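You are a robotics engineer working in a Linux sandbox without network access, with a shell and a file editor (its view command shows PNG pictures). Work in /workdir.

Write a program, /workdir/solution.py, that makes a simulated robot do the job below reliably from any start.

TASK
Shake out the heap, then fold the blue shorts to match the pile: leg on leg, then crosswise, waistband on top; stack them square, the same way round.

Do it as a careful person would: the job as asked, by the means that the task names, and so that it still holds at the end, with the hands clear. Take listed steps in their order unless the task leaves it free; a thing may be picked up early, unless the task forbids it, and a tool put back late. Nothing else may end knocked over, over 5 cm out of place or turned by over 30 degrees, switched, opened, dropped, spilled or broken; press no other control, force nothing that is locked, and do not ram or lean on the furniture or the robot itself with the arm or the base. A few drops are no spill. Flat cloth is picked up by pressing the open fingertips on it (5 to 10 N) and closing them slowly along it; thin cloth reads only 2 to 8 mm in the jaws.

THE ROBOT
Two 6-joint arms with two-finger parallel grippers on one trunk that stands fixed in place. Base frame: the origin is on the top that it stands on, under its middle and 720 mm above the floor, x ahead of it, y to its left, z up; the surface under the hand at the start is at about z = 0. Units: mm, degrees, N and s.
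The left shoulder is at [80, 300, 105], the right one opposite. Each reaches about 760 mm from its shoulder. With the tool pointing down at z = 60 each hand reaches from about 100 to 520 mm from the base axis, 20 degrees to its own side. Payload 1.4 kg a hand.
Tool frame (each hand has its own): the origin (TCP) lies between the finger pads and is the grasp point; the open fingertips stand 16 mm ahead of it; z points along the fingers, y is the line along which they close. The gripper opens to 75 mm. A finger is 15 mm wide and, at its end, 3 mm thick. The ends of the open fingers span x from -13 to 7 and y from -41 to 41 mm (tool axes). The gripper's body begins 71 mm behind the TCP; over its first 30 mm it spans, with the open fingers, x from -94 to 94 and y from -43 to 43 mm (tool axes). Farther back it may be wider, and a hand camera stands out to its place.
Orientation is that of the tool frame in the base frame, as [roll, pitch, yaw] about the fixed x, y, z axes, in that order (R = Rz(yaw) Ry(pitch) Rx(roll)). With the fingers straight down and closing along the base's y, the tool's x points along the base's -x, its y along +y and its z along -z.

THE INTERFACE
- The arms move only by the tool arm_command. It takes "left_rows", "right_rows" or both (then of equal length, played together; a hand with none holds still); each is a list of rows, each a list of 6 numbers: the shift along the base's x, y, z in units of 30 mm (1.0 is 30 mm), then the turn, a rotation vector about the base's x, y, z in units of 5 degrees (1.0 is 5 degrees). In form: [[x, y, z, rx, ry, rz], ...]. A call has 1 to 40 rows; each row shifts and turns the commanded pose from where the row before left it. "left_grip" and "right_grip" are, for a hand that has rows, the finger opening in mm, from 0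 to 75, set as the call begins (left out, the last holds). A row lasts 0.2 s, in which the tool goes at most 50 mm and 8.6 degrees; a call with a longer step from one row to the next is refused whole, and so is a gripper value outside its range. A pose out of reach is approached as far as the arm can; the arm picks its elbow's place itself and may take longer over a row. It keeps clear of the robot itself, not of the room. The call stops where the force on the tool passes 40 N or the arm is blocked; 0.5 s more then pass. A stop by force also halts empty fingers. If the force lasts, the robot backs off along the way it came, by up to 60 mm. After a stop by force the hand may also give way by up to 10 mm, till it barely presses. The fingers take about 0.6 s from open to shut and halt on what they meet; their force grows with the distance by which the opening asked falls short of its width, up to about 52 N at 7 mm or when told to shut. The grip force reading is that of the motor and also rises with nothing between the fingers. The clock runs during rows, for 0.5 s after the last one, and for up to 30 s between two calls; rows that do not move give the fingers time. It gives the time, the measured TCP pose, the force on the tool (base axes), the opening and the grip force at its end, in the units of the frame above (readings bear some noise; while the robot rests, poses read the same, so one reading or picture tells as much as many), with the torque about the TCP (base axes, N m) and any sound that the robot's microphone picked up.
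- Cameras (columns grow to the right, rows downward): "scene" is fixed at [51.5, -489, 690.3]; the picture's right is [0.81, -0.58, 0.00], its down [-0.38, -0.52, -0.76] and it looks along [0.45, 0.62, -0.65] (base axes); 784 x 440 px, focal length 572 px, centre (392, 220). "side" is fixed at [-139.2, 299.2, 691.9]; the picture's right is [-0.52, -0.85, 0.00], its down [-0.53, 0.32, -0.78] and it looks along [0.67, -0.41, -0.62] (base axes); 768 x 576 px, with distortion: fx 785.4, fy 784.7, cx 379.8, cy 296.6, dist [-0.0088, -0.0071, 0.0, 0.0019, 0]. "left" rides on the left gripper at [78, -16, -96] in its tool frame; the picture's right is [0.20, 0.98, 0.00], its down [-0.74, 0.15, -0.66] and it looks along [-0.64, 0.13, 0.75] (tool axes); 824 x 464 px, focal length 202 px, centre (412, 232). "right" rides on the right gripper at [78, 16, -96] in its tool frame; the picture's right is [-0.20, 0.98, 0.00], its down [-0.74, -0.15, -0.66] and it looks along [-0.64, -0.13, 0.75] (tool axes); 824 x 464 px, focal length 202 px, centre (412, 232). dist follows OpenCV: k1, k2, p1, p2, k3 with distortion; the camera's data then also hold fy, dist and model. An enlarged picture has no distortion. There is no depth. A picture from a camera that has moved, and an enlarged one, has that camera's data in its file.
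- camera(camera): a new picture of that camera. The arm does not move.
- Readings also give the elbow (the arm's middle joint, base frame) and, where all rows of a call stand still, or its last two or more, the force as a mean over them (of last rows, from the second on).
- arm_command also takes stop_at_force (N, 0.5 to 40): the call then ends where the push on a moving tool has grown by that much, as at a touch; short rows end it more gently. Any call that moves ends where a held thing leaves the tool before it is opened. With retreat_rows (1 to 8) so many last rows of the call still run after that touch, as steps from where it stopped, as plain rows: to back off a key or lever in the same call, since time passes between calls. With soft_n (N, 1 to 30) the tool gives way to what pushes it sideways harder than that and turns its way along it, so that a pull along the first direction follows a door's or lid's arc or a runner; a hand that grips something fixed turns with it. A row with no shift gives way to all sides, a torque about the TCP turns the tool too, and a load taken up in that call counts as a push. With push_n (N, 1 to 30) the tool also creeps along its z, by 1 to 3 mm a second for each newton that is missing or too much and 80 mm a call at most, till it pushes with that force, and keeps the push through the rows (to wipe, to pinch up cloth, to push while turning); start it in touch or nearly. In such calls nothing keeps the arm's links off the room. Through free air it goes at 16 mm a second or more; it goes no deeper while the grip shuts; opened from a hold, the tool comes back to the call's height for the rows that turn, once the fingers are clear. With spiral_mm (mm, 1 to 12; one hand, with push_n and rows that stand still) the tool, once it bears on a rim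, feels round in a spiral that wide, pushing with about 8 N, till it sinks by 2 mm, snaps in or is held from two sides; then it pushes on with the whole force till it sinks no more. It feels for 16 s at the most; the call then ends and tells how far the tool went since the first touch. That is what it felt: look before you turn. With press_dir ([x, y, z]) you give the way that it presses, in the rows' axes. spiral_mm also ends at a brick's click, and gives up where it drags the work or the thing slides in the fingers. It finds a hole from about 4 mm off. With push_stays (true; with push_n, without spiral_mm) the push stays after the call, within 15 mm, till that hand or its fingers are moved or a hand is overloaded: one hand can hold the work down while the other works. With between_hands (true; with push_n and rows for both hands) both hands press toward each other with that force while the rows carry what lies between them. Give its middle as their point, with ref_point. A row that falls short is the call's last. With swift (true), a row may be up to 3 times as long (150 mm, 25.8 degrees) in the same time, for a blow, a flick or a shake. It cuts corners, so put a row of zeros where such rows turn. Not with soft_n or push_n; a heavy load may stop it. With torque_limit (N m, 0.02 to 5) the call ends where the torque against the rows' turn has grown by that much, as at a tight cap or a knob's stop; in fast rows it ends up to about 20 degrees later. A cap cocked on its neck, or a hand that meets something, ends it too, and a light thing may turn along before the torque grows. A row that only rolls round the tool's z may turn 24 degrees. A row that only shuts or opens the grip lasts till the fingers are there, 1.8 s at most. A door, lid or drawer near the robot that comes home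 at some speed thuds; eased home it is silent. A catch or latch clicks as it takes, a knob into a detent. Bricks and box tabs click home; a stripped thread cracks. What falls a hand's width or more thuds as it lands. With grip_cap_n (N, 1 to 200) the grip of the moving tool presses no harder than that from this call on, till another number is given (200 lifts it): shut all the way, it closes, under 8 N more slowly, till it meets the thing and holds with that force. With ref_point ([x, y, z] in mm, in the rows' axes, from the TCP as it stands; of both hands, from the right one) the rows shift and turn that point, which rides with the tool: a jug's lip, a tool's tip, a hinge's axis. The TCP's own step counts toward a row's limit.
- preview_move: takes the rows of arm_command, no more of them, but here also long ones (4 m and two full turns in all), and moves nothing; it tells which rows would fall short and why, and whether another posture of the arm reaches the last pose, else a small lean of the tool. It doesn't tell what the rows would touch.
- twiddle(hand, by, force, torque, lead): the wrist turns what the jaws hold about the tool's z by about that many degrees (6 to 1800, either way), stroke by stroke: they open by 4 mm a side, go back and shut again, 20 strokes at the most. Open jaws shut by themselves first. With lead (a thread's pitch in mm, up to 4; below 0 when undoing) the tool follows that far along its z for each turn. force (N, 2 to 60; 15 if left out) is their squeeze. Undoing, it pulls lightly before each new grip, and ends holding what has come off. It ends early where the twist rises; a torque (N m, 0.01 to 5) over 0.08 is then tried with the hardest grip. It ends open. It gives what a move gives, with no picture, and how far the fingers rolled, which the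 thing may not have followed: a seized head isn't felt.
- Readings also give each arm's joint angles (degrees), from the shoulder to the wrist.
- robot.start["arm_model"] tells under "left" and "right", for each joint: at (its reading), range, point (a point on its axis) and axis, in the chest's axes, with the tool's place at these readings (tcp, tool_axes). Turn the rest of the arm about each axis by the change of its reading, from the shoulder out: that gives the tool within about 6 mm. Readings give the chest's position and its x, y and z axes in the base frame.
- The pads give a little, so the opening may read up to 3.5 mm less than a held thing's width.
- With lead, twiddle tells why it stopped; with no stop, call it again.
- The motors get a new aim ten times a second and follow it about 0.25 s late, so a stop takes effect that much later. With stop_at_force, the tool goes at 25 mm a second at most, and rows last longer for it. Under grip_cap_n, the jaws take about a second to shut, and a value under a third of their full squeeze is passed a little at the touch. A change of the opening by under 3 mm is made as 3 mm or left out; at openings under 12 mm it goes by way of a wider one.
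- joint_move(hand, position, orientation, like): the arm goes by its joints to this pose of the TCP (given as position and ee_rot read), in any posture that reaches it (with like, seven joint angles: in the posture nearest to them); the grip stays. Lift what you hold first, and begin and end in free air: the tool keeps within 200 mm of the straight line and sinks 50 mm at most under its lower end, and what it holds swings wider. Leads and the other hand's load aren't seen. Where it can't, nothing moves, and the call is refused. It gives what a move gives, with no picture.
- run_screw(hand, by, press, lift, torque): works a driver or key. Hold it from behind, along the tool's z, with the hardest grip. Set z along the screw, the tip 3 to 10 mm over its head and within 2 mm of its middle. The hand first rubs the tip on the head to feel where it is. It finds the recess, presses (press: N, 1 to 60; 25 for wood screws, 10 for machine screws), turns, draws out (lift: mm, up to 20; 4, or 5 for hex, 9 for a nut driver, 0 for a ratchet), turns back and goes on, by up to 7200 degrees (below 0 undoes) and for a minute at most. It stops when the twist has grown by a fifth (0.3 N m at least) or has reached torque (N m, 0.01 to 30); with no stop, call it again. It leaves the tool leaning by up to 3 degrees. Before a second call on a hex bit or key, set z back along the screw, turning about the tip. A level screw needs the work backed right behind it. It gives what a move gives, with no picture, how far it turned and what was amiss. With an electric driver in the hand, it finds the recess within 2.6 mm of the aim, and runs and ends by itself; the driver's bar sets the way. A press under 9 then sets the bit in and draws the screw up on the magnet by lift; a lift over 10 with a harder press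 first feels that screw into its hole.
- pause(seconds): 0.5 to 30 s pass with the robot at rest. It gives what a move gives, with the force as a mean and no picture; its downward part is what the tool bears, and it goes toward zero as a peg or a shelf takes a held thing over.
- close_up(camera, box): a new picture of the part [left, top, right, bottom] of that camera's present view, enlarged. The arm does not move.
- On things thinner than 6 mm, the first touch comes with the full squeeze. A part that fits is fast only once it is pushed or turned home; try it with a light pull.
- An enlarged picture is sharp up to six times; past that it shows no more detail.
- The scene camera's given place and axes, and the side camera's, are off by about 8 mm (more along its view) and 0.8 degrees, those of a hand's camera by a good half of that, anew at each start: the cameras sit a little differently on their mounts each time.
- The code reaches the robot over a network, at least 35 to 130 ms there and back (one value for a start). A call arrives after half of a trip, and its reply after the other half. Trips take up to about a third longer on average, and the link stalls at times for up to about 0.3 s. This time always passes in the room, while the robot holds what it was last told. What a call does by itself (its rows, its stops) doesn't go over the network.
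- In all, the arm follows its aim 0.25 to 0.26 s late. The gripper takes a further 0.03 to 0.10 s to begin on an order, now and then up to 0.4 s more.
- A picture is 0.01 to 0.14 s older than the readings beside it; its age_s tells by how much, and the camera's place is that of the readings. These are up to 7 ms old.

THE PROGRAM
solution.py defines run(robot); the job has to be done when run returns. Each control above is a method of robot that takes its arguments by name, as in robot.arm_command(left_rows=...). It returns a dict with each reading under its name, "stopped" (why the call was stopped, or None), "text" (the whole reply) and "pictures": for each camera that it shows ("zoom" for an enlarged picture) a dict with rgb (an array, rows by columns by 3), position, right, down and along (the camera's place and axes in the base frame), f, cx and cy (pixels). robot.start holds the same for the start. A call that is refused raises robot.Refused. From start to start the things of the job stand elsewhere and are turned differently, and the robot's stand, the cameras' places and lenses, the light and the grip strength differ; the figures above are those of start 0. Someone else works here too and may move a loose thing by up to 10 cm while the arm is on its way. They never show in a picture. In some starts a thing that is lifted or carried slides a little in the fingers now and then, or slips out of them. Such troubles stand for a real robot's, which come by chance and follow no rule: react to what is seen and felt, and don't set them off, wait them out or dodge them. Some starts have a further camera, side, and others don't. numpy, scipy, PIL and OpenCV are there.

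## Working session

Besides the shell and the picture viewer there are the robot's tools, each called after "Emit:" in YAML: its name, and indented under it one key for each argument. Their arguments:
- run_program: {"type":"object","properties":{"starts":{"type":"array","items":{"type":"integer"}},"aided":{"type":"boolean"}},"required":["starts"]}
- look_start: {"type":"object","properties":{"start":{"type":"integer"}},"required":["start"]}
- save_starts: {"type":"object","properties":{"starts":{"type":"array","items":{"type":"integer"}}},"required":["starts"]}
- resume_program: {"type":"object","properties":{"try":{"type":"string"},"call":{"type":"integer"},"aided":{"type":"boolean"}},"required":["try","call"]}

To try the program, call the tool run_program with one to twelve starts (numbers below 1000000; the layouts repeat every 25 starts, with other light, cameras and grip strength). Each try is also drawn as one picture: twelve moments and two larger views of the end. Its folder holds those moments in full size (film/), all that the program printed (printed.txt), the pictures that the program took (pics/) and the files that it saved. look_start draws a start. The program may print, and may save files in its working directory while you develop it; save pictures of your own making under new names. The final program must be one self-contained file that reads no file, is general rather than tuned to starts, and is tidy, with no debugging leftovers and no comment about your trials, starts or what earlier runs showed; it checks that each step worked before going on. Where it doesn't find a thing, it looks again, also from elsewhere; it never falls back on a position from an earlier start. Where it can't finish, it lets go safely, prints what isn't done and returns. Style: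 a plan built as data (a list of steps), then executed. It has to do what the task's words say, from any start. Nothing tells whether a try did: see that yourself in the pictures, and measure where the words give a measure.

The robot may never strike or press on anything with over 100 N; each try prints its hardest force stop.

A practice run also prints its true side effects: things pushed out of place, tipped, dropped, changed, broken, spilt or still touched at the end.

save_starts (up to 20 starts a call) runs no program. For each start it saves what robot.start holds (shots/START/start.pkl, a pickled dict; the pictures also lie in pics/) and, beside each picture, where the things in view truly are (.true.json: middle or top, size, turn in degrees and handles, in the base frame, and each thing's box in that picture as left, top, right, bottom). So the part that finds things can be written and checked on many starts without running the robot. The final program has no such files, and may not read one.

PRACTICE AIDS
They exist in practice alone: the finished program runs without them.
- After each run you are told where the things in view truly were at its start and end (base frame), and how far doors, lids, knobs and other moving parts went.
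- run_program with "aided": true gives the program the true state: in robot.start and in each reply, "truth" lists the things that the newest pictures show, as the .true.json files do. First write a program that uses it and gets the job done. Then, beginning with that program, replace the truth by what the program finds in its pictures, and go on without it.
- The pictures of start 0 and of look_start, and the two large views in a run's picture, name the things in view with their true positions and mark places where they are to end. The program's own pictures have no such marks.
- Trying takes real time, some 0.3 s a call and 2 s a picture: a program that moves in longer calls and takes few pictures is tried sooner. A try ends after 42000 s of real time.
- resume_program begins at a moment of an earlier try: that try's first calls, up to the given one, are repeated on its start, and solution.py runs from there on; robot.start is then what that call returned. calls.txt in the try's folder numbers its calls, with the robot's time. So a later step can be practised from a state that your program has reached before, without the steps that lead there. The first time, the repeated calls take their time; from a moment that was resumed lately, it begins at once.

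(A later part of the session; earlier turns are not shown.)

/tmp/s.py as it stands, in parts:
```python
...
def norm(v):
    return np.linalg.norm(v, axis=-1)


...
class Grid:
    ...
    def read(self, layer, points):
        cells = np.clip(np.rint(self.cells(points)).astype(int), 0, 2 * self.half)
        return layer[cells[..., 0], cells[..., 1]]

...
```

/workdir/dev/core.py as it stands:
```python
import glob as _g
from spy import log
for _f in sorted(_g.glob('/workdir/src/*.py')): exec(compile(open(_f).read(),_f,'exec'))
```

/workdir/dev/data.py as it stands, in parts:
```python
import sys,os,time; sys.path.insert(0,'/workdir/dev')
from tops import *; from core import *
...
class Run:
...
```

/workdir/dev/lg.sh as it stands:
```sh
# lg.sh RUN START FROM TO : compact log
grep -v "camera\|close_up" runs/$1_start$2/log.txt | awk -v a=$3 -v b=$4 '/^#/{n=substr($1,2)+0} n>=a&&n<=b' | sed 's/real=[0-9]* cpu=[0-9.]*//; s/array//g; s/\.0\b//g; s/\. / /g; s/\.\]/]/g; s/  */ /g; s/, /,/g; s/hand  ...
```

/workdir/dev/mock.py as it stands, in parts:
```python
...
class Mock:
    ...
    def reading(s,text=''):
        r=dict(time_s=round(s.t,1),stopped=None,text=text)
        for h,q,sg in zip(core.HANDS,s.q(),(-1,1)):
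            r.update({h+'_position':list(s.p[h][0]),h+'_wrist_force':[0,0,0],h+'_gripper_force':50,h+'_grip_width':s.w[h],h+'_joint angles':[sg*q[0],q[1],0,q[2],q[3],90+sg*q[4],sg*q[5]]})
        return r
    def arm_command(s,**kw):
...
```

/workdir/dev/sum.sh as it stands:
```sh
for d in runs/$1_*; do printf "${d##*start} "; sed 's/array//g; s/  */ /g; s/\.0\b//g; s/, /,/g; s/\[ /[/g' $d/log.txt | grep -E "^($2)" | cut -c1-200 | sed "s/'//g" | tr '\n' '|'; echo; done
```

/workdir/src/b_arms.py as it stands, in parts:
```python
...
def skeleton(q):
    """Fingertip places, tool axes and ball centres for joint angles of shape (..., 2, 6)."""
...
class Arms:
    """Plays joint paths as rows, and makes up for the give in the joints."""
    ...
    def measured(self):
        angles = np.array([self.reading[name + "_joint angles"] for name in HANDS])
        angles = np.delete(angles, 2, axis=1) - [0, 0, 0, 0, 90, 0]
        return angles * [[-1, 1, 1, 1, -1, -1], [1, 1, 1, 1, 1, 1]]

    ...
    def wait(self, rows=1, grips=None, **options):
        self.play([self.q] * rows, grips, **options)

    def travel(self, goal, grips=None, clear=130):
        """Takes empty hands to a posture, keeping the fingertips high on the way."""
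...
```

View /workdir/view/a.jpg

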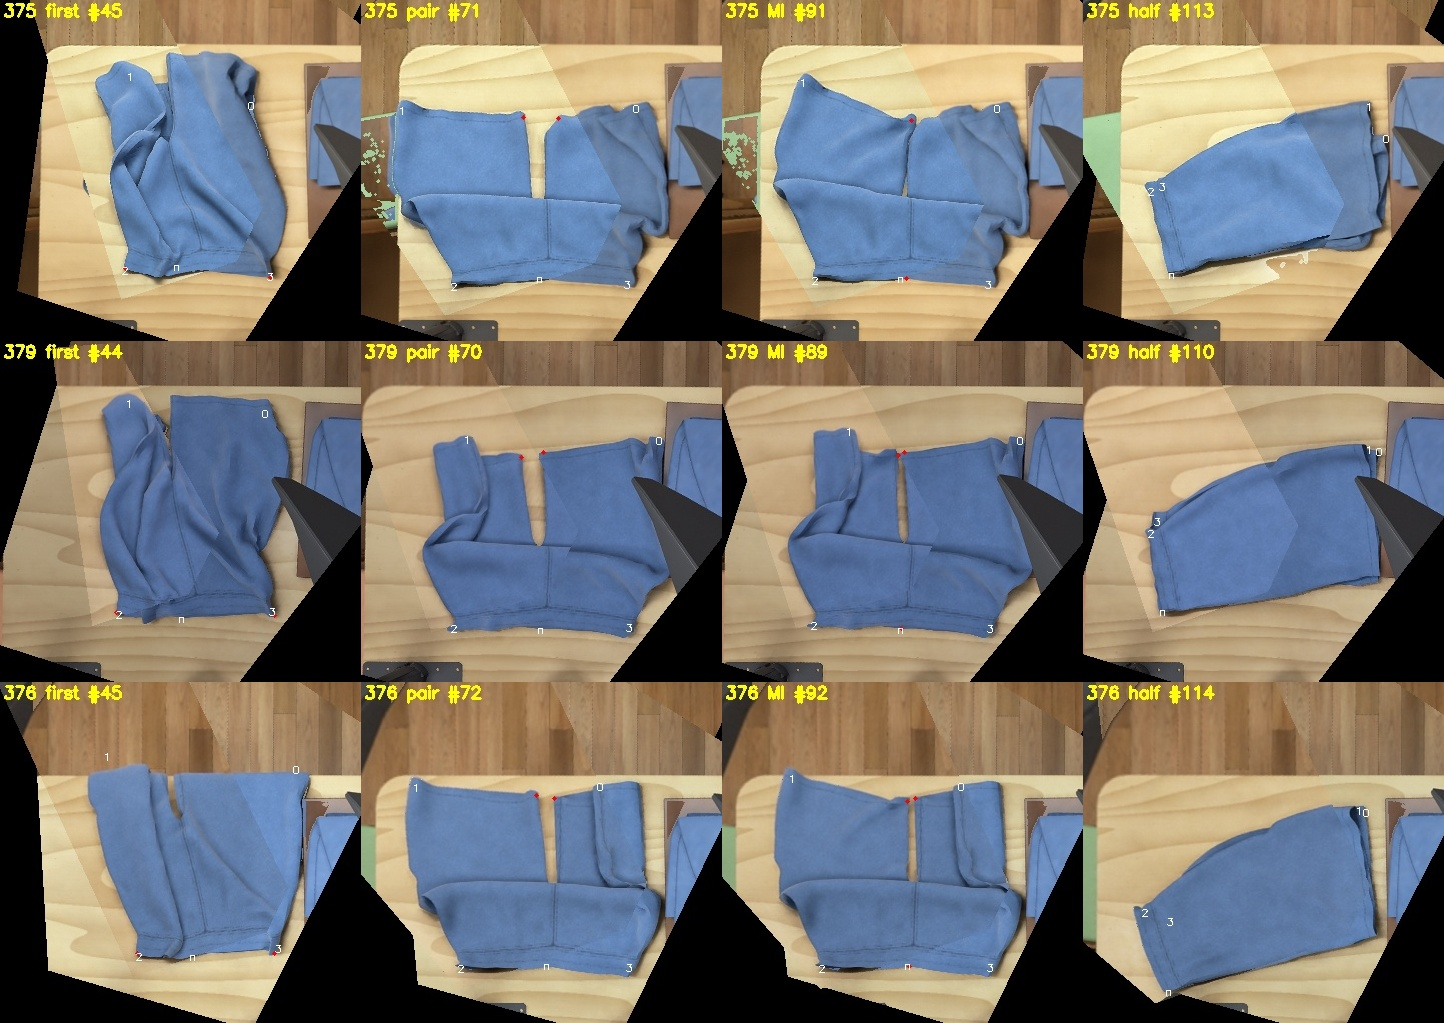

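```bash
cd /workdir; cat > dev/gr.py <<'E'
import sys,glob,re,ast,numpy as np
for run in sys.argv[1:]:
  for d in sorted(glob.glob(f'runs/{run}_*')):
    try: L=open(d+'/log.txt').read().split('\n')
    except: continue
    H=[i for i,l in enumerate(L) if l.startswith('halved')]
    if not H: continue
    T=L[H[-1]:]; get=lambda k:next((l for l in T if l.startswith(k)),None)
    if not get('end'): continue
    aims=np.array([ast.literal_eval(p)[:2] for p in re.findall(r'\d: \(array\((\[.*?\])',get('pinch'))])
    w=re.findall(r'\(3.0, 75, ([\d.]+), array\(\[(.*?)\]',get('TRY'))
    Q=np.array(ast.literal_eval(re.search(r'quad (\[\[.*?\]\])',get('end'))[1])); P=np.array(ast.literal_eval(re.search(r'\[\[.*?\]\]',get('placed'))[0])).astype(int)
    hang=re.search(r'L\[.*?w([\d.]+)/.*?w([\d.]+)/',next(l for l in T[T.index(get('span')):] if l.startswith('#')))
    print(d.split('/')[1].replace('_start',' '),'aim',round(np.linalg.norm(aims[0]-aims[1])),'w',[a for a,b in w],'slid',[round(float(b.split(',')[0])) for a,b in w],get('grips').replace('.0','').replace(' ','')[5:].split(']]')[0],get('grips').split()[-2:],'hang',get('span').split()[1],hang[1],hang[2],'P',P[:,1],'y',Q[:,1].min(),Q[:,1].max(),re.search(r'pile \[(.*?)\]',get('end'))[0])
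E
python3 dev/gr.py 036 037 040
```

```text
036 350 aim 207 w ['8.5', '7.4'] slid [5, 6] [[250,249],[228,45 ['200', '200'] hang 205 6.7 6.7 P [233  38] y 1 294 pile [0. 4.]
036 351 aim 193 w ['8.2', '6.7'] slid [-1, 13] [[246,236],[228,59 ['173', '174'] hang 183 7.0 6.0 P [223  51] y 11 260 pile [5. 0.]
036 354 aim 209 w ['4.0', '6.3'] slid [-4, 8] [[242,243],[232,47 ['191', '196'] hang 205 3.8 4.8 P [228  40] y -8 266 pile [  0. -10.]
036 355 aim 192 w ['7.0', '7.7'] slid [1, 4] [[245,238],[225,52 ['182', '182'] hang 185 6.1 6.5 P [220  45] y -8 268 pile [3. 2.]
036 357 aim 210 w ['6.2', '7.0'] slid [2, 3] [[248,247],[226,40 ['203', '199'] hang 199 4.7 6.2 P [230  34] y -15 288 pile [ 4. -5.]
036 358 aim 217 w ['5.7', '8.6'] slid [-4, 8] [[251,250],[229,48 ['199', '200'] hang 217 5.3 7.0 P [236  39] y 2 309 pile [ 1. -6.]
036 359 aim 210 w ['8.8', '6.8'] slid [8, 4] [[254,258],[225,47 ['207', '210'] hang 217 4.8 5.9 P [241  40] y -5 315 pile [2. 3.]
036 360 aim 201 w ['6.2', '7.6'] slid [2, 4] [[250,240],[231,43 ['193', '196'] hang 210 5.6 5.3 P [226  35] y -12 278 pile [2. 1.]
036 361 aim 203 w ['5.1', '8.2'] slid [3, 5] [[249,246],[229,46 ['196', '199'] hang 210 4.8 7.0 P [232  38] y 2 292 pile [3. 3.]
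037 362 aim 187 w ['6.0', '8.8'] slid [1, 3] [[249,235],[229,51 ['179', '184'] hang 193 5.9 5.9 P [213  40] y 9 275 pile [-1.  6.]
037 364 aim 191 w ['6.0', '7.6'] slid [0, 3] [[244,233],[227,47 ['182', '186'] hang 194 5.6 6.0 P [217  39] y 2 284 pile [4. 1.]
037 365 aim 193 w ['6.8', '7.8'] slid [0, 4] [[248,232],[229,45 ['183', '185'] hang 194 6.1 5.4 P [219  39] y 5 294 pile [3. 4.]
037 366 aim 208 w ['7.6', '6.8'] slid [3, 5] [[246,251],[225,47 ['200', '203'] hang 216 6.8 6.5 P [236  40] y -2 295 pile [3. 2.]
037 367 aim 209 w ['5.2', '8.1'] slid [-1, 6] [[241,247],[227,46 ['197', '199'] hang 206 4.8 7.0 P [233  40] y 1 283 pile [1. 2.]
037 368 aim 203 w ['8.0', '7.2'] slid [0, -1] [[241,245],[227,43 ['198', '197'] hang 199 6.1 5.7 P [232  39] y -2 285 pile [ 5. -6.]
037 369 aim 214 w ['4.5', '7.4'] slid [4, 9] [[257,255],[236,49 ['203', '204'] hang 212 4.5 6.1 P [239  39] y -1 286 pile [ 3. -5.]
037 370 aim 197 w ['8.4', '8.1'] slid [5, 6] [[240,241],[228,46 ['190', '192'] hang 200 7.0 6.2 P [228  40] y -7 268 pile [ 3. -4.]
037 371 aim 191 w ['8.8', '8.0'] slid [-3, 1] [[245,234],[231,49 ['181', '183'] hang 186 4.8 5.3 P [217  41] y -25 259 pile [5. 2.]
037 373 aim 204 w ['4.2', '7.9'] slid [2, 10] [[252,242],[230,49 ['190', '194'] hang 198 3.8 4.5 P [228  41] y -13 261 pile [2. 0.]
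037 374 aim 194 w ['8.5', '8.5'] slid [7, 3] [[249,242],[229,46 ['193', '196'] hang 202 6.8 6.5 P [224  39] y 2 291 pile [3. 1.]
040 375 aim 186 w ['3.8', '8.4'] slid [6, 8] [[245,237],[229,55 ['177', '179'] hang 184 3.5 7.3 P [209  34] y -60 271 pile [0. 2.]
040 376 aim 196 w ['6.3', '7.0'] slid [-1, 8] [[246,237],[227,54 ['180', '179'] hang 187 5.9 6.3 P [212  34] y -17 241 pile [5. 1.]
040 377 aim 184 w ['6.1', '8.1'] slid [4, 4] [[246,235],[225,54 ['177', '179'] hang 189 5.5 6.7 P [208  33] y -9 256 pile [1. 4.]
040 378 aim 198 w ['6.2', '8.6'] slid [4, 4] [[250,240],[232,43 ['192', '195'] hang 207 5.8 5.0 P [222  33] y 3 285 pile [ 2. -3.]
040 379 aim 200 w ['5.6', '8.0'] slid [-1, 7] [[246,238],[226,48 ['186', '186'] hang 197 5.2 6.6 P [213  36] y -10 239 pile [-2. -8.]
040 380 aim 196 w ['10.2', '7.0'] slid [2, 1] [[248,240],[227,45 ['191', '192'] hang 195 6.2 6.3 P [218  33] y -8 253 pile [ 4. -2.]
040 400 aim 195 w ['8.4', '10.3'] slid [4, 6] [[252,241],[226,50 ['188', '190'] hang 197 6.1 6.5 P [217  32] y 4 272 pile [1. 4.]
040 401 aim 206 w ['5.5', '6.7'] slid [-2, 10] [[249,245],[221,55 ['188', '191'] hang 189 5.5 6.4 P [220  34] y -13 276 pile [5. 3.]
040 404 aim 213 w ['5.4', '8.8'] slid [-1, 6] [[248,249],[221,46 ['200', '204'] hang 210 5.1 6.6 P [229  35] y -9 276 pile [  0. -10.]
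040 405 aim 196 w ['8.0', '7.1'] slid [6, 5] [[250,242],[229,47 ['191', '192'] hang 187 6.3 6.1 P [221  35] y -12 291 pile [4. 2.]
040 409 aim 193 w ['8.2', '7.8'] slid [0, 5] [[248,232],[231,46 ['182', '186'] hang 193 6.5 6.5 P [211  33] y -11 255 pile [3. 2.]
040 410 aim 207 w ['8.8', '8.5'] slid [2, 2] [[249,244],[228,40 ['201', '202'] hang 215 7.3 6.6 P [231  34] y 5 304 pile [-1.  3.]
```

```bash
cd /workdir; for d in runs/040_*; do printf "${d##*start} "; sed -n '/^placed/,$p' $d/log.txt | grep -E "^(pinch|TRY|edges)" | sed 's/array//g; s/\.0\b//g; s/, /,/g; s/  */ /g; s/\], *\[[-0-9,]*\]\] {.*/]/; s/,1: (0,.*//; s/TRY . {0: (1.5,36,/w/; s/,(\[.*//; s/pinch [0-9.]* //' | tr '\n' ' '; echo; done; grep -h "can't take\|out of reach" runs/040_*/log.txt | wc -l; grep -c "can't take" runs/040_*/log.txt | tr '\n' ' '; sh dev/sum.sh 040 "offs" | tr -d '|' | sed 's/offs//g' | cut -c1-230
```

```text
375 [[-55,60,35,46,-0,-0] w1.8 [[-53,56,42,49,1,2] w2.1 edges [-20. -85. 274. 299.] [-20. -85. 6. 13.] 
376 [[-60,40,68,47,0,0] w2.2 [[-58,32,80,44,1,2] [[-60,40,68,47,0,0] w3 edges [ -6. -15. 272. 297.] [ -6. -15. 4. 11.] 
377 [[-62,51,48,48,-2,1] w0 w0 w1.7 [[-61,45,57,48,-2,2] w1.7 [[-60,39,67,45,-1,2] w0 w0.9 w0 [[-62,51,48,48,-2,1] w2 [[-61,46,55,48,-2,2] w2.3 edges [ -8. -17. 274. 297.] [ -8. -17. 6. 11.] 
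378 [[-58,55,42,48,1,0] w2.4 edges [-24. -13. 280. 295.] [-24. -13. 12. 9.] 
379 [[-57,66,30,36,2,-2] w0 w0 w0 [[-57,66,30,36,2,-2] w2.1 [[-62,72,30,19,-16,-62] edges [-22. 47. 290. 365.] [-22. 47. 22. 79.] 
380 [[-58,52,47,47,0,-2] w1.6 [[-55,47,54,47,2,1] w1.4 [[-58,52,47,47,0,-2] w2 edges [-12. -5. 272. 291.] [-12. -5. 4. 5.] 
400 [[-55,59,37,47,-0,-1] w1.5 edges [-20. -17. 276. 293.] [-20. -17. 8. 7.] 
401 [[-59,37,72,46,0,0] w2.3 [[-58,32,80,44,1,1] w2.3 edges [ -4. -11. 280. 297.] [ -4. -11. 12. 11.] 
404 [[-57,65,30,39,1,-3] w0 w0 w0 edges [-26. -11. 284. 295.] [-26. -11. 16. 9.] 
405 [[-57,51,48,47,0,-2] w1.7 edges [-12. -27. 270. 291.] [-12. -27. 2. 5.] 
409 [[-54,60,35,45,1,1] w0 w1.5 [[-53,55,42,47,2,1] w0 w0 w0 [[-54,60,35,45,1,1] w3.9 [[-52,55,42,47,2,2] w1.5 edges [-12. -17. 286. 293.] [-12. -17. 18. 7.] 
410 edges [ -8. -11. 282. 299.] [ -8. -11. 14. 13.] 
12
runs/040_start375/log.txt:0 runs/040_start376/log.txt:0 runs/040_start377/log.txt:0 runs/040_start378/log.txt:0 runs/040_start379/log.txt:0 runs/040_start380/log.txt:2 runs/040_start400/log.txt:0 runs/040_start401/log.txt:0 runs/040_start404/log.txt:0 runs/040_start405/log.txt:0 runs/040_start409/log.txt:2 runs/040_start410/log.txt:0 375  [[1,0,-0]] [[1,2,-2]] [[1,-0,-0],[-0,2,1]] [[2,2,-2]] [[0,0,-1],[0,1,-2]] [[2,-2,1],[0,2,-2]] [[2,-4,4],[1,-0,-1]] [[2,-1,1],[-1,1,-0]]
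376  [[2,1,-0]] [[-3,2,-4]] [[1,1,1],[1,-0,-1]] [[-2,2,-5]] [[-1,-0,0],[-1,-2,-7]] [[-0,0,1],[-0,0,1]] [[-0,-2,0],[-0,-1,1]] [[0,-1,-6],[1,-0,-1]] [[1,-3,-1],[2,1,-0]]
377  [[-0,1,1]] [[1,3,-2]] [[1,-2,-0],[0,2,-4]] [[1,-0,-1],[2,2,1]] [[1,-1,-1],[-1,-1,1]] [[1,-2,1],[-0,-1,-3]] [[4,-8,6],[1,-0,-3]] [[-1,0,-2],[2,1,-2]] [[0,-1,1],[1,0,-3]] [[-1,-0,-2],[3,-0,-2]]
378  [[1,1,0]] [[-1,1,1]] [[0,-1,-2],[2,2,1]] [[1,-2,1],[0,-3,-5]] [[-1,0,-1],[-1,-1,-0]] [[4,-4,4],[0,0,-1]]
379  [[1,-1,0]] [[0,1,1]] [[-0,1,-1],[-1,1,-1]] [[1,-1,-1]] [[1,1,0],[0,1,2]] [[-1,-1,-2],[1,2,2]] [[2,-2,4],[-0,0,-1]] [[-0,-1,-0],[1,0,-0]]
380  [[1,0,0]] [[-2,-1,-11]] [[2,0,-0],[-1,1,0]] [[-1,-0,-0]] [[1,-3,-0],[1,-0,-7]] [[1,-0,-1],[-0,-0,0]] [[3,-3,3],[0,-0,-2]] [[2,-4,6],[1,0,-2]] [[-0,3,-11],[1,0,-1]]
400  [[1,1,-1]] [[3,1,1]] [[1,-1,0],[1,1,-1]] [[1,-2,0],[2,1,-8]] [[0,1,-1],[0,1,1]] [[5,-4,3],[1,-0,0]]
401  [[2,0,0]] [[-2,2,1]] [[2,-0,0],[0,-1,-1]] [[-0,-0,-0],[3,3,3]] [[2,0,1],[-0,1,2]] [[-0,0,-8],[2,-0,0]] [[1,1,1],[1,-1,0]]
404  [[2,0,0]] [[1,1,0]] [[1,-1,-0],[-1,1,-1]] [[2,-1,-1],[-0,0,-1]] [[-2,1,9],[1,1,-0]] [[0,-1,-1],[0,0,-1]] [[0,1,-1]] [[-0,1,-2],[-1,-0,2]] [[-1,-0,-1],[1,2,2]] [[3,-5,-8],[1,-1,-2]]
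405  [[2,1,0]] [[1,3,-8]] [[0,1,0],[-0,1,1]] [[1,-0,-2]] [[1,-1,0],[-0,1,1]] [[-1,-0,-2],[1,3,0]] [[1,-1,-6],[1,0,-1]]
409  [[1,1,-0]] [[0,-1,-7]] [[4,-3,-1],[-0,2,1]] [[-1,-0,-0]] [[-2,1,-4],[1,-0,-1]] [[0,2,2],[-0,1,-0]] [[1,4,-21],[1,0,-1]] [[-5,9,-25],[1,-1,-0]] [[-0,8,-21],[1,1,-1]] [[-1,8,-25],[3,-1,-2]]
410  [[1,0,-1]] [[0,2,1]] [[1,-1,-1],[-0,0,-3]] [[-0,-1,-0],[1,-1,-5]] [[-0,-0,-3],[-1,-2,-2]]
```

```bash
cd /workdir; sh dev/lg.sh 040 409 143 165 260; grep "can't take" runs/040_start409/log.txt runs/040_start380/log.txt | sed 's/.*n\[[^]]*\]//' | cut -c1-330; grep -l "can't take" runs/03[4-8]_*/log.txt
```

```text
#144 t=227 14 {'left_grip': 36,'right_grip': 30} L[398 -171 109] F[-2 1 -2] w35.9/0 R[346 -348 125] F[0 0 1] w30.1/0 n[336 -434 64] 
#147 t=228.3 3 L[411 -183 84] F[-2 3 -1] w35.9/0 R[346 -350 97] F[1 -0 -0] w30.1/0 n[336 -434 64] 
#148 t=229.1 1 L[413 -192 73] F[-2 4 1] w35.9/0 R[345 -351 88] F[0 0 1] w30.1/0 n[336 -434 64] 
#149 t=230 1 L[412 -193 71] F[-0 1 3] w35.9/0 R[346 -352 87] F[0 0 1] w30.1/0 n[336 -434 64] 
offs [[1,4,-21],[1,0,-1]]
#150 t=231.6 5 L[412 -194 67] F[-2 5 19] w35.9/0 R[344 -352 63] F[0 0 10] w30/0 n[336 -433 65] 
#151 t=234.1 1 {'grip_cap_n': 25,'left_grip': 0} L[410 -201 67] F[-4 3 19] w0/35 R[344 -352 63] F[1 0 12] w30/0 n[336 -433 65] 
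#152 t=234.9 1 {'grip_cap_n': 45,'left_grip': 0} L[410 -201 67] F[-4 4 19] w0/35 R[344 -352 63] F[0 -0 12] w30/0 n[336 -433 65] 
#153 t=235.7 1 {'grip_cap_n': 200,'left_grip': 0} L[410 -201 67] F[-2 4 19] w0/35 R[344 -352 63] F[1 -0 11] w30/0 n[336 -433 65] 
TRY 7 {0: (1.5,36,0,([-10 ,5.9,-0 ])),1: (0,30,30,([-1.8,0.5,-0.1]))}
#154 t=236.7 1 {'left_grip': 36} L[420 -194 67] F[-3 5 17] w35.9/0 R[344 -352 63] F[1 0 12] w30/0 n[336 -433 65] 
#155 t=237.8 3 L[420 -193 66] F[-3 7 22] w35.7/0 R[344 -352 63] F[1 -1 11] w30/0 n[336 -433 65] 
#156 t=240.9 1 {'grip_cap_n': 25,'left_grip': 0} L[410 -201 63] F[-2 3 22] w1.8/25 R[344 -352 63] F[1 0 12] w30/0 n[336 -433 65] 
#157 t=242.2 1 {'grip_cap_n': 45,'left_grip': 0} L[411 -201 65] F[-4 5 21] w1.5/58 R[344 -352 63] F[0 -1 11] w30/0 n[336 -433 65] 
#158 t=242.9 1 {'grip_cap_n': 200,'left_grip': 0} L[411 -201 65] F[-3 4 20] w1.5/58 R[344 -352 63] F[1 0 12] w30/0 n[336 -433 65] 
TRY 4 {0: (1.5,36,1.5,([-8.2,5.9,-1.7]))}
#159 t=244.7 6 L[415 -197 73] F[0 -1 4] w1.3/58 R[344 -352 63] F[1 -0 13] w30/0 n[336 -433 65] 
took [-8 6]
#160 t=246.1 4 L[416 -190 72] F[-1 -3 2] w1.2/58 R[344 -352 63] F[0 0 13] w30/0 n[336 -433 65] 
#161 t=246.8 1 L[412 -172 73] F[-2 2 0] w1.2/59 R[344 -352 63] F[1 1 13] w29.8/0 n[336 -434 65] 
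#162 t=247.6 1 L[414 -173 69] F[-4 2 4] w1.2/58 R[344 -352 63] F[1 0 13] w30/0 n[336 -434 65] 
tugged [2 4] 49
#163 t=248.6 1 {'left_grip': 30,'right_grip': 30} L[419 -169 69] F[-2 4 4] w30.1/0 R[344 -352 63] F[0 0 12] w30/0 n[336 -434 65] 
#164 t=250 4 L[414 -162 76] F[2 -3 0] w30.1/0 R[350 -353 97] F[0 0 -1] w30.1/0 n[336 -435 64] 
#165 t=253.3 13 {'left_grip': 75,'right_grip': 75} L[427 310 386] F[1 0 1] w75/0 R[253 -176 489] F[1 -2 -2] w74.8/0 n[336 -435 64] 
  left hand out of reach, approached as far as the arm can: row 1 (row 1: the arm can't take that pose from this posture; short by 29.0 mm and 6.0 degrees)
  left hand out of reach, approached as far as the arm can: row 1 (row 1: the arm can't take that pose from this posture; short by 0.0 mm and 3.0 degrees)
  left hand out of reach, approached as far as the arm can: row 1 (row 1: the arm can't take that pose from this posture; short by 0.0 mm and 5.0 degrees)
  left hand out of reach, approached as far as the arm can: row 1 (row 1: the arm can't take that pose from this posture; short by 0.0 mm and 3.0 degrees) stops so far: 1, the hardest at 40 N
runs/034_start294/log.txt
runs/035_start303/log.txt
runs/036_start355/log.txt
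runs/037_start369/log.txt
```

```bash
cd /workdir; grep -l joint_move dev/*.py old/* -r 2>/dev/null | head; for d in runs/040_* runs/037_*; do grep -H "out of reach" $d/log.txt | grep "^[^:]*:#" | sed 's/runs.//; s/.log.txt//; s/ real=.*n\[[^]]*\]//; s/hand out of reach, approached as far as the arm can//; s/the arm can.t take that pose from this posture/CANT/' | cut -c1-170; done; grep -n "^grips\|^placed\|^halved" runs/040_start409/log.txt | cut -c1-40; sh dev/lg.sh 040 409 124 137 240
```

```text
040_start377:#29 t=35.7  right : row 5 (row 5: the arm would meet the robot's body; short by 8.0 mm and 2.0 degrees)
040_start377:#30 t=36.5  right : row 1 (row 1: the arm would meet the robot's body; short by 17.0 mm and 2.0 degrees)
040_start377:#31 t=39.4  right : row 1 (row 1: the arm would meet the robot's body; short by 17.0 mm and 2.0 degrees)
040_start377:#32 t=40.1  right : row 1 (row 1: the arm would meet the robot's body; short by 18.0 mm and 2.0 degrees)
040_start377:#33 t=40.9  right : row 1 (row 1: the arm would meet the robot's body; short by 20.0 mm and 2.0 degrees)
040_start380:#173 t=283.3  left : row 1 (row 1: CANT; short by 0.0 mm and 5.0 degrees)
040_start380:#197 t=312.3  left : row 1 (row 1: CANT; short by 0.0 mm and 3.0 degrees) stops so far: 1, the hardest at 40 N
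040_start409:#35 t=47.4  left : row 1 (row 1: CANT; short by 29.0 mm and 6.0 degrees)
040_start409:#41 t=63.1  left : row 9 (row 9: joint 4 at its end (1 is at the shoulder); short by 40.0 mm and 9.0 degrees)
040_start409:#67 t=114.7  left : row 1 (row 1: CANT; short by 0.0 mm and 3.0 degrees)
040_start409:#134 t=212.3  left : row 1 (row 1: the arm is stretched; short by 0.0 mm and 3.0 degrees)
037_start369:#142 t=243.8  right : row 1 (row 1: CANT; short by 0.0 mm and 4.0 degrees)
142:halved -81 0.92 [-2.6 -7.6] [473.2 2
157:grips [[248.0, 232.0], [231.0, 46.0]
164:placed 10 [[246.0, 211.0], [230.0, 3
#124 t=191.1 5 L[460 78 22] F[-2 2 9] w74.8/0 R[266 58 22] F[-3 -4 14] w74.8/0 n[212 275 17] 
#125 t=194.5 13 {'grip_cap_n': 25,'left_grip': 0,'right_grip': 0} L[460 97 22] F[-1 -3 12] w18.1/5 R[273 87 23] F[-2 -4 15] w19.9/7 n[219 273 20] 
#126 t=195.3 1 {'grip_cap_n': 45,'left_grip': 0,'right_grip': 0} L[461 96 22] F[0 -3 12] w9.3/36 R[273 86 23] F[-2 -4 13] w7.8/28 n[225 266 26] 
#127 t=196.1 1 {'grip_cap_n': 200,'left_grip': 0,'right_grip': 0} L[461 96 22] F[-0 -4 12] w8.2/56 R[273 86 23] F[-1 -4 13] w7.8/29 n[225 266 26] 
TRY 7 {0: (3,75,8.2,([-0.1,18.1,3.9])),1: (3,75,7.8,([5 ,27.5,11.2]))}
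#128 t=197.5 4 L[462 104 40] F[1 -0 -0] w7.9/54 R[274 84 43] F[1 3 -0] w6.8/21 n[221 267 22] 
grips [[248,232],[231,46]] 182 186
#129 t=204.1 28 {} L[313 -216 329] F[1 -6 0] w6.5/45 R[322 -408 326] F[-2 6 -2] w6.5/20 n[265 -432 119] 
span 193 [-73 38 30 60 -48 -114] [57 81 0]
#131 t=208.8 19 L[532 -216 96] F[-3 0 -0] w6.5/44 R[533 -403 87] F[-4 2 0] w6.5/20 n[326 -427 70] 
#132 t=209.7 1 L[543 -224 92] F[-4 2 1] w6.5/45 R[540 -406 84] F[-5 1 1] w6.5/20 n[333 -427 71] 
#133 t=210.5 1 L[545 -225 83] F[1 -1 4] w6.5/44 R[544 -408 82] F[-6 1 2] w6.6/21 n[337 -427 71] 
placed 10 [[246,211],[230,33]] [62 67]
#134 t=212.3 1 {'left_grip': 30,'right_grip': 30} L[545 -228 103] F[-4 2 -0] w30.4/0 R[555 -413 80] F[-2 1 -0] w29.5/0 n[336 -433 66] left (row 1: the arm is stretched; short by 0 mm and 3 degrees)
#135 t=214 5 L[545 -216 124] F[3 -3 0] w30.4/0 R[581 -418 145] F[1 -1 -1] w29.5/0 n[336 -434 64] 
#136 t=217.8 15 {'left_grip': 75,'right_grip': 75} L[427 310 386] F[1 1 2] w74.8/0 R[250 -178 494] F[1 -1 2] w75/0 n[336 -434 64] 
#137 t=218.6 1 L[427 309 386] F[2 0 1] w74.8/0 R[251 -178 493] F[1 -1 1] w75/0 n[336 -434 64] 
```

```bash
cd /workdir; python3 - <<'E'
import sys; sys.path.insert(0,'dev')
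from core import *
from data import Run
for st in (409,380):
    R=Run('040',st); E=[]
    for n,c in R.C.items():
        r=c[3]
        if 'left_joint angles' in r and 'left_position' in r:
            q=R.q(n); t,a,_=skeleton(q)
            for h in (0,1):
                E.append(np.r_[t[h]-16*a[h][:,2]-r[HANDS[h]+'_position'],Rotation.from_matrix(a[h]@Rotation.from_euler('xyz',r[HANDS[h]+'_ee_rot'],degrees=True).as_matrix().T).as_rotvec(degrees=True)])
    E=np.array(E); print(E.mean(0).round(2),abs(E).max(0).round(2))
E
cat dev/spy.py | head -50; cat > solution.py <<'E'
import sys; sys.path.insert(0,'/workdir/dev')
from core import *
def run(robot):
    a=Arms(robot)
    def show(k): print(k,a.reading['time_s'],(a.measured()-a.q).round(1).tolist(),a.lag().round(2))
    def jm(h):
        tips,axes,_=skeleton(a.q)
        like=np.insert(a.q[h]*[[-1,1,1,1,-1,-1],[1]*6][h]+[0,0,0,0,90,0],2,0)
        a.reading=robot.joint_move(hand=HANDS[h],position=(tips[h]-16*axes[h][:,2]).tolist(),orientation=Rotation.from_matrix(axes[h]).as_euler('xyz',degrees=True).tolist(),like=like.tolist())
        print(a.reading['stopped'],a.reading['text'][:150].replace('\n','|')); a.sent[h]=a.q[h]
    for k in (0,1,2):
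        a.travel(LOOKS[k]); a.wait(); show('travel')
        for h in (0,1): jm(h); show('jm')
        a.wait(); show('wait')
    a.travel(LOOKS[0])
    a.reading=robot.arm_command(left_rows=[[0.3,0,-0.7,0,1.2,0]],right_rows=[[0,0.5,0.5,1,0,0]]); show('drift')
    for h in (0,1): jm(h); show('jm')
    a.travel(LOOKS[1]); a.wait(); show('travel')
    a.travel(PARKED); a.wait(); show('parked')
    for h in (0,1): jm(h); show('jm')
E
```

```text
[ 0.  -0.   0.1 -0.  -0.  -0. ] [0.7 0.7 1.  0.1 0.1 0.1]
[ 0.  0.  0. -0.  0.  0.] [0.8 0.6 0.8 0.1 0.1 0.1]
import time,pickle,os,numpy as np,builtins
np.set_printoptions(suppress=True,precision=1,linewidth=200)
def log(*a):
    with open('log.txt','a') as f: builtins.print(*a,file=f)
def start_no():
    try: return int(os.getcwd().split('start')[-1].split('_')[0])
    except ValueError: return int(os.environ.get('START',0))
class Spy:
    """logs every call; keeps the newest truth"""
    def __init__(s,robot):
        s.r=robot; s.start=robot.start; s.Refused=robot.Refused; s.n=0; s.t0=time.time(); s.truth={}; s.keep(robot.start); s.c0=time.process_time(); s.rec=open('calls.pkl','wb'); s.dump('start',{},robot.start)
    def dump(s,name,kw,r): pickle.dump((s.n,name,kw,{k:v for k,v in r.items() if k!='pictures'}),s.rec); s.rec.flush()
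    def keep(s,r):
        for t in r.get('truth') or []:
            if not(t['name']=='folded shorts' and t['centre'][2]<25): s.truth[t['name']]=t
    def __getattr__(s,name):
        def call(**kw):
            cpu=time.process_time()-s.c0
            r=getattr(s.r,name)(**kw); s.n+=1; s.keep(r); s.dump(name,kw,r)
            head=f"#{s.n} t={r.get('time_s')} real={time.time()-s.t0:.0f} cpu={cpu:.2f}"
            if name in('camera','close_up'):
                log(head,name,*kw.values(),*[(np.array(t['own_corners']+[t['neck']]).astype(int).tolist(),t['lies_open'],t['top_z']) for t in r.get('truth') or [] if t['name']=='blue shorts' and 'neck' in t])
            else:
                extra=[l for l in r['text'].split('\n') if l and not l.startswith(('time_s','left_','right_','chest','left joints','right joints'))]
                log(head,len(kw.get('left_rows',[])),{k:v for k,v in kw.items() if 'rows' not in k} or '',*[f"{h[0].upper()}{np.array(r[h+'_position']).round()} F{np.array(r[h+'_wrist_force']).round()} w{r[h+'_grip_width']}/{r[h+'_gripper_force']:.0f}" for h in('left','right')],'n%s'%np.int32(s.truth.get('blue shorts',{}).get('neck',[])),'STOP '+str(r['stopped']) if r['stopped'] else '',*extra)
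            s.c0=time.process_time()
            return r
        return call
```

Emit:
run_program:
  starts: [409,380]
  aided: true

```text
start 409: the program ran to its end; ended at 29 s after 25 calls; force stops 0; side effects: none; picture: runs/041_start409/film.png
truly, at the start (base frame, mm): blue shorts middle [402.0, 141.0, 34.0], its own corners (two of the hem, then the upper outer ends) [[440.0, 114.0, 1.0], [484.0, 236.0, 1.0], [388.0, 277.0, 5.0], [305.0, 152.0, 2.0]], the middle of its top edge [414.0, 219.0, 1.0], 18% lying open; folded shorts middle [449.0, -299.0, 34.0], turned 91.0 degrees; folded shorts middle [469.0, -296.0, 18.0], turned 88.0 degrees; clothes board middle [453.0, -303.0, 5.0], turned 90.0 degrees
truly, at the end (base frame, mm): blue shorts middle [402.0, 141.0, 34.0], its own corners (two of the hem, then the upper outer ends) [[440.0, 114.0, 1.0], [484.0, 236.0, 1.0], [388.0, 277.0, 5.0], [305.0, 152.0, 2.0]], the middle of its top edge [414.0, 219.0, 1.0], 18% lying open; folded shorts middle [449.0, -299.0, 34.0], turned 91.0 degrees; folded shorts middle [469.0, -296.0, 18.0], turned 88.0 degrees; clothes board middle [453.0, -303.0, 5.0], turned 90.0 degrees; table gas stove middle [80.0, -720.0, 50.0], turned -90.0 degrees
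s: 9.3|left_position: [411.2, 291.8, 410.9]|left_ee_rot: [-134.4, -43.8, -97.8]|left_wrist_force: [-0.7, -0.9, -0.5]|left_moment: [0.03, 0.03, -0
jm 9.3 [[-0.4, -0.9, -0.1, -0.1, -1.1, 0.3], [-0.2, -0.1, 0.3, -1.0, -0.6, 0.9]] [0.5 0.4]
None time_s: 10.1|left_position: [411.2, 291.9, 410.9]|left_ee_rot: [-134.4, -43.9, -97.7]|left_wrist_force: [-1.2, -0.3, -0.4]|left_moment: [0.05, 0.01, 0
jm 10.1 [[-0.4, -0.9, -0.1, -0.1, -1.1, 0.3], [-0.2, -0.1, 0.3, -1.0, -0.6, 0.9]] [0.5 0.4]
wait 10.8 [[-0.3, -0.9, -0.1, -0.1, -1.1, 0.3], [-0.2, -0.1, 0.3, -1.0, -0.6, 0.9]] [0.5 0.4]
travel 14.2 [[-0.8, 0.1, -0.2, -0.7, 0.6, 0.3], [0.7, -0.6, 0.0, -1.3, 1.5, -0.3]] [0.5 0.6]
None time_s: 15.0|left_position: [283.8, 471.0, 326.7]|left_ee_rot: [-162.2, -40.0, -21.6]|left_wrist_force: [0.5, 0.4, 0.8]|left_moment: [0.03, -0.01, 0.0
jm 15.0 [[-0.4, 0.1, -0.2, -0.7, 0.6, 0.3], [0.7, -0.6, 0.0, -1.3, 1.5, -0.3]] [0.4 0.6]
None time_s: 15.8|left_position: [283.7, 471.1, 326.6]|left_ee_rot: [-162.2, -40.0, -21.6]|left_wrist_force: [1.4, -0.1, 0.7]|left_moment: [-0.02, 0.0, -0.
jm 15.8 [[-0.4, 0.1, -0.2, -0.7, 0.6, 0.3], [0.6, -0.6, 0.0, -1.0, 1.4, -0.3]] [0.4 0.5]
wait 16.5 [[-0.4, 0.1, -0.2, -0.7, 0.6, 0.3], [0.6, -0.6, 0.0, -1.0, 1.4, -0.3]] [0.4 0.5]
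drift 20.1 [[5.3, 1.4, 2.0, 0.9, 4.8, -0.2], [1.5, -1.0, 1.0, -2.2, -1.2, 5.8]] [1.8 1.2]
None time_s: 20.9|left_position: [251.5, 177.3, 478.9]|left_ee_rot: [-117.0, 3.3, -112.4]|left_wrist_force: [0.0, 1.0, -0.2]|left_moment: [-0.03, 0.05, 0.0
jm 20.9 [[1.2, 0.3, 0.6, 1.0, 2.1, -0.2], [1.5, -1.0, 1.0, -2.5, -1.4, 6.5]] [0.7 1.3]
None time_s: 21.7|left_position: [251.2, 179.3, 480.3]|left_ee_rot: [-116.6, 3.7, -111.9]|left_wrist_force: [0.3, 0.7, -1.0]|left_moment: [-0.05, 0.04, -0.
jm 21.7 [[0.9, 0.2, 0.3, 1.0, 1.3, -0.3], [0.6, -0.7, 0.9, -1.1, -1.1, 1.7]] [0.5 0.5]
travel 24.3 [[-0.1, -0.9, 0.0, 0.6, -1.2, 0.8], [-1.1, 0.0, -0.1, -0.4, -1.4, 0.4]] [0.5 0.3]
parked 27.6 [[0.1, 0.5, -0.7, 1.1, 1.1, -0.5], [0.2, -0.4, -0.6, 0.8, 0.6, 0.7]] [0.4 0.3]
None time_s: 28.4|left_position: [290.4, 429.4, 274.7]|left_ee_rot: [-178.8, 29.1, -149.3]|left_wrist_force: [0.6, 0.1, 0.5]|left_moment: [-0.03, 0.04, 0.0
jm 28.4 [[0.0, 0.5, -0.7, 1.1, 0.9, -0.6], [0.2, -0.4, -0.6, 0.8, 0.6, 0.7]] [0.4 0.3]
None time_s: 29.2|left_position: [290.4, 429.5, 274.7]|left_ee_rot: [-178.8, 29.1, -149.3]|left_wrist_force: [0.6, 0.6, 1.1]|left_moment: [-0.06, -0.01, 0.
jm 29.2 [[0.0, 0.5, -0.6, 1.0, 0.9, -0.6], [0.2, -0.3, -0.5, 0.8, 0.6, 0.7]] [0.4 0.3]

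start 380: the program ran to its end; ended at 30 s after 25 calls; force stops 0; side effects: none; picture: runs/041_start380/film.png
truly, at the start (base frame, mm): blue shorts middle [441.0, 187.0, 34.0], its own corners (two of the hem, then the upper outer ends) [[485.0, 170.0, 1.0], [494.0, 299.0, 1.0], [391.0, 313.0, 5.0], [344.0, 171.0, 2.0]], the middle of its top edge [432.0, 264.0, 1.0], 18% lying open; folded shorts middle [404.0, -276.0, 34.0], turned 93.0 degrees; folded shorts middle [423.0, -274.0, 18.0], turned 90.0 degrees; clothes board middle [408.0, -280.0, 5.0], turned 92.0 degrees; clay pot middle [400.0, -730.0, 43.0], turned 90.0 degrees
truly, at the end (base frame, mm): blue shorts middle [441.0, 187.0, 34.0], its own corners (two of the hem, then the upper outer ends) [[485.0, 170.0, 1.0], [494.0, 299.0, 1.0], [391.0, 313.0, 5.0], [344.0, 171.0, 2.0]], the middle of its top edge [432.0, 264.0, 1.0], 18% lying open; folded shorts middle [404.0, -276.0, 34.0], turned 93.0 degrees; folded shorts middle [423.0, -274.0, 18.0], turned 90.0 degrees; clothes board middle [408.0, -280.0, 5.0], turned 92.0 degrees; clay pot middle [400.0, -730.0, 43.0], turned 90.0 degrees; table gas stove middle [30.0, -670.0, 50.0], turned -90.0 degrees
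truly, parts that move: table gas stove cartridge cover turns from 0 (shut) to 110 (open) degrees: -0 at the start, -0 to -0 on the way, -0 at the end
s: 9.8|left_position: [413.4, 294.9, 405.7]|left_ee_rot: [-135.3, -43.8, -97.0]|left_wrist_force: [-0.4, 0.2, -0.4]|left_moment: [0.02, 0.01, 0.0
jm 9.8 [[-0.1, -0.6, 0.5, -0.2, -1.3, 0.8], [-1.6, -0.2, 0.0, -0.3, -1.9, -0.2]] [0.4 0.2]
None time_s: 10.6|left_position: [413.4, 294.9, 405.7]|left_ee_rot: [-135.3, -43.8, -97.0]|left_wrist_force: [-1.1, -1.3, -1.1]|left_moment: [0.03, 0.01, -
jm 10.6 [[-0.1, -0.6, 0.5, -0.2, -1.3, 0.8], [-0.4, 0.0, 0.0, -0.4, -1.1, -0.2]] [0.4 0.2]
wait 11.4 [[-0.1, -0.6, 0.5, -0.2, -1.3, 0.8], [-0.4, 0.0, 0.0, -0.4, -0.7, -0.2]] [0.4 0.2]
travel 14.7 [[-0.9, 0.7, -1.1, -0.3, 0.9, 0.3], [0.4, -1.3, 0.5, -1.0, 1.1, -0.5]] [0.6 0.6]
None time_s: 15.5|left_position: [284.8, 472.0, 329.2]|left_ee_rot: [-162.4, -40.3, -21.6]|left_wrist_force: [0.8, 0.7, 0.3]|left_moment: [0.02, -0.01, -0.
jm 15.5 [[-0.5, 0.7, -1.1, -0.2, 0.9, 0.3], [0.4, -1.3, 0.5, -1.0, 1.1, -0.5]] [0.5 0.6]
None time_s: 16.3|left_position: [284.8, 472.0, 329.1]|left_ee_rot: [-162.4, -40.3, -21.6]|left_wrist_force: [0.7, 0.5, 1.0]|left_moment: [0.02, 0.0, 0.03]
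jm 16.3 [[-0.5, 0.7, -1.1, -0.2, 0.9, 0.3], [0.4, -0.6, 0.5, -0.9, 1.0, -0.5]] [0.5 0.4]
wait 17.1 [[-0.5, 0.7, -1.1, -0.2, 0.9, 0.3], [0.4, -0.6, 0.5, -0.9, 1.0, -0.5]] [0.5 0.4]
drift 20.4 [[3.9, 1.1, 1.7, 0.7, 3.6, -0.4], [1.5, -0.9, 1.0, -1.5, -1.1, 5.2]] [1.4 1.2]
None time_s: 21.2|left_position: [251.6, 177.5, 478.6]|left_ee_rot: [-117.1, 3.4, -112.1]|left_wrist_force: [-0.5, 1.4, -1.4]|left_moment: [-0.01, 0.06, -0
jm 21.2 [[0.5, 0.4, 0.5, 1.2, 1.2, -0.6], [1.5, -0.9, 1.0, -2.3, -1.6, 6.5]] [0.7 1.4]
None time_s: 22.1|left_position: [250.1, 178.4, 481.6]|left_ee_rot: [-116.3, 3.6, -112.1]|left_wrist_force: [-0.2, -0.5, 0.9]|left_moment: [-0.04, 0.02, -0
jm 22.1 [[0.6, 0.0, 0.5, 0.7, 1.2, -0.3], [0.4, -0.8, 1.0, -1.8, -1.1, 2.0]] [0.5 0.5]
travel 24.8 [[0.0, -0.4, -0.8, 1.0, -1.0, 1.1], [0.0, 0.5, -0.2, -0.3, -0.6, 0.7]] [0.5 0.3]
parked 28.5 [[-0.7, 0.8, -0.8, 1.0, 0.5, -0.9], [0.9, -0.6, -0.8, 1.0, 0.9, 1.1]] [0.5 0.4]
None time_s: 29.3|left_position: [292.3, 428.1, 274.6]|left_ee_rot: [-179.0, 29.0, -149.6]|left_wrist_force: [1.7, 0.1, 1.6]|left_moment: [-0.03, -0.02, 0.
jm 29.3 [[-0.7, 0.8, -0.8, 1.0, 0.5, -0.9], [0.8, -0.6, -0.8, 1.0, 0.9, 1.1]] [0.5 0.4]
None time_s: 30.1|left_position: [292.2, 428.1, 274.6]|left_ee_rot: [-179.0, 29.0, -149.6]|left_wrist_force: [1.1, 0.0, 1.6]|left_moment: [-0.04, -0.01, 0.
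jm 30.1 [[-0.7, 0.7, -0.8, 1.0, 0.5, -0.9], [0.5, -0.4, -0.7, 1.0, 0.7, 0.7]] [0.4 0.3]
```

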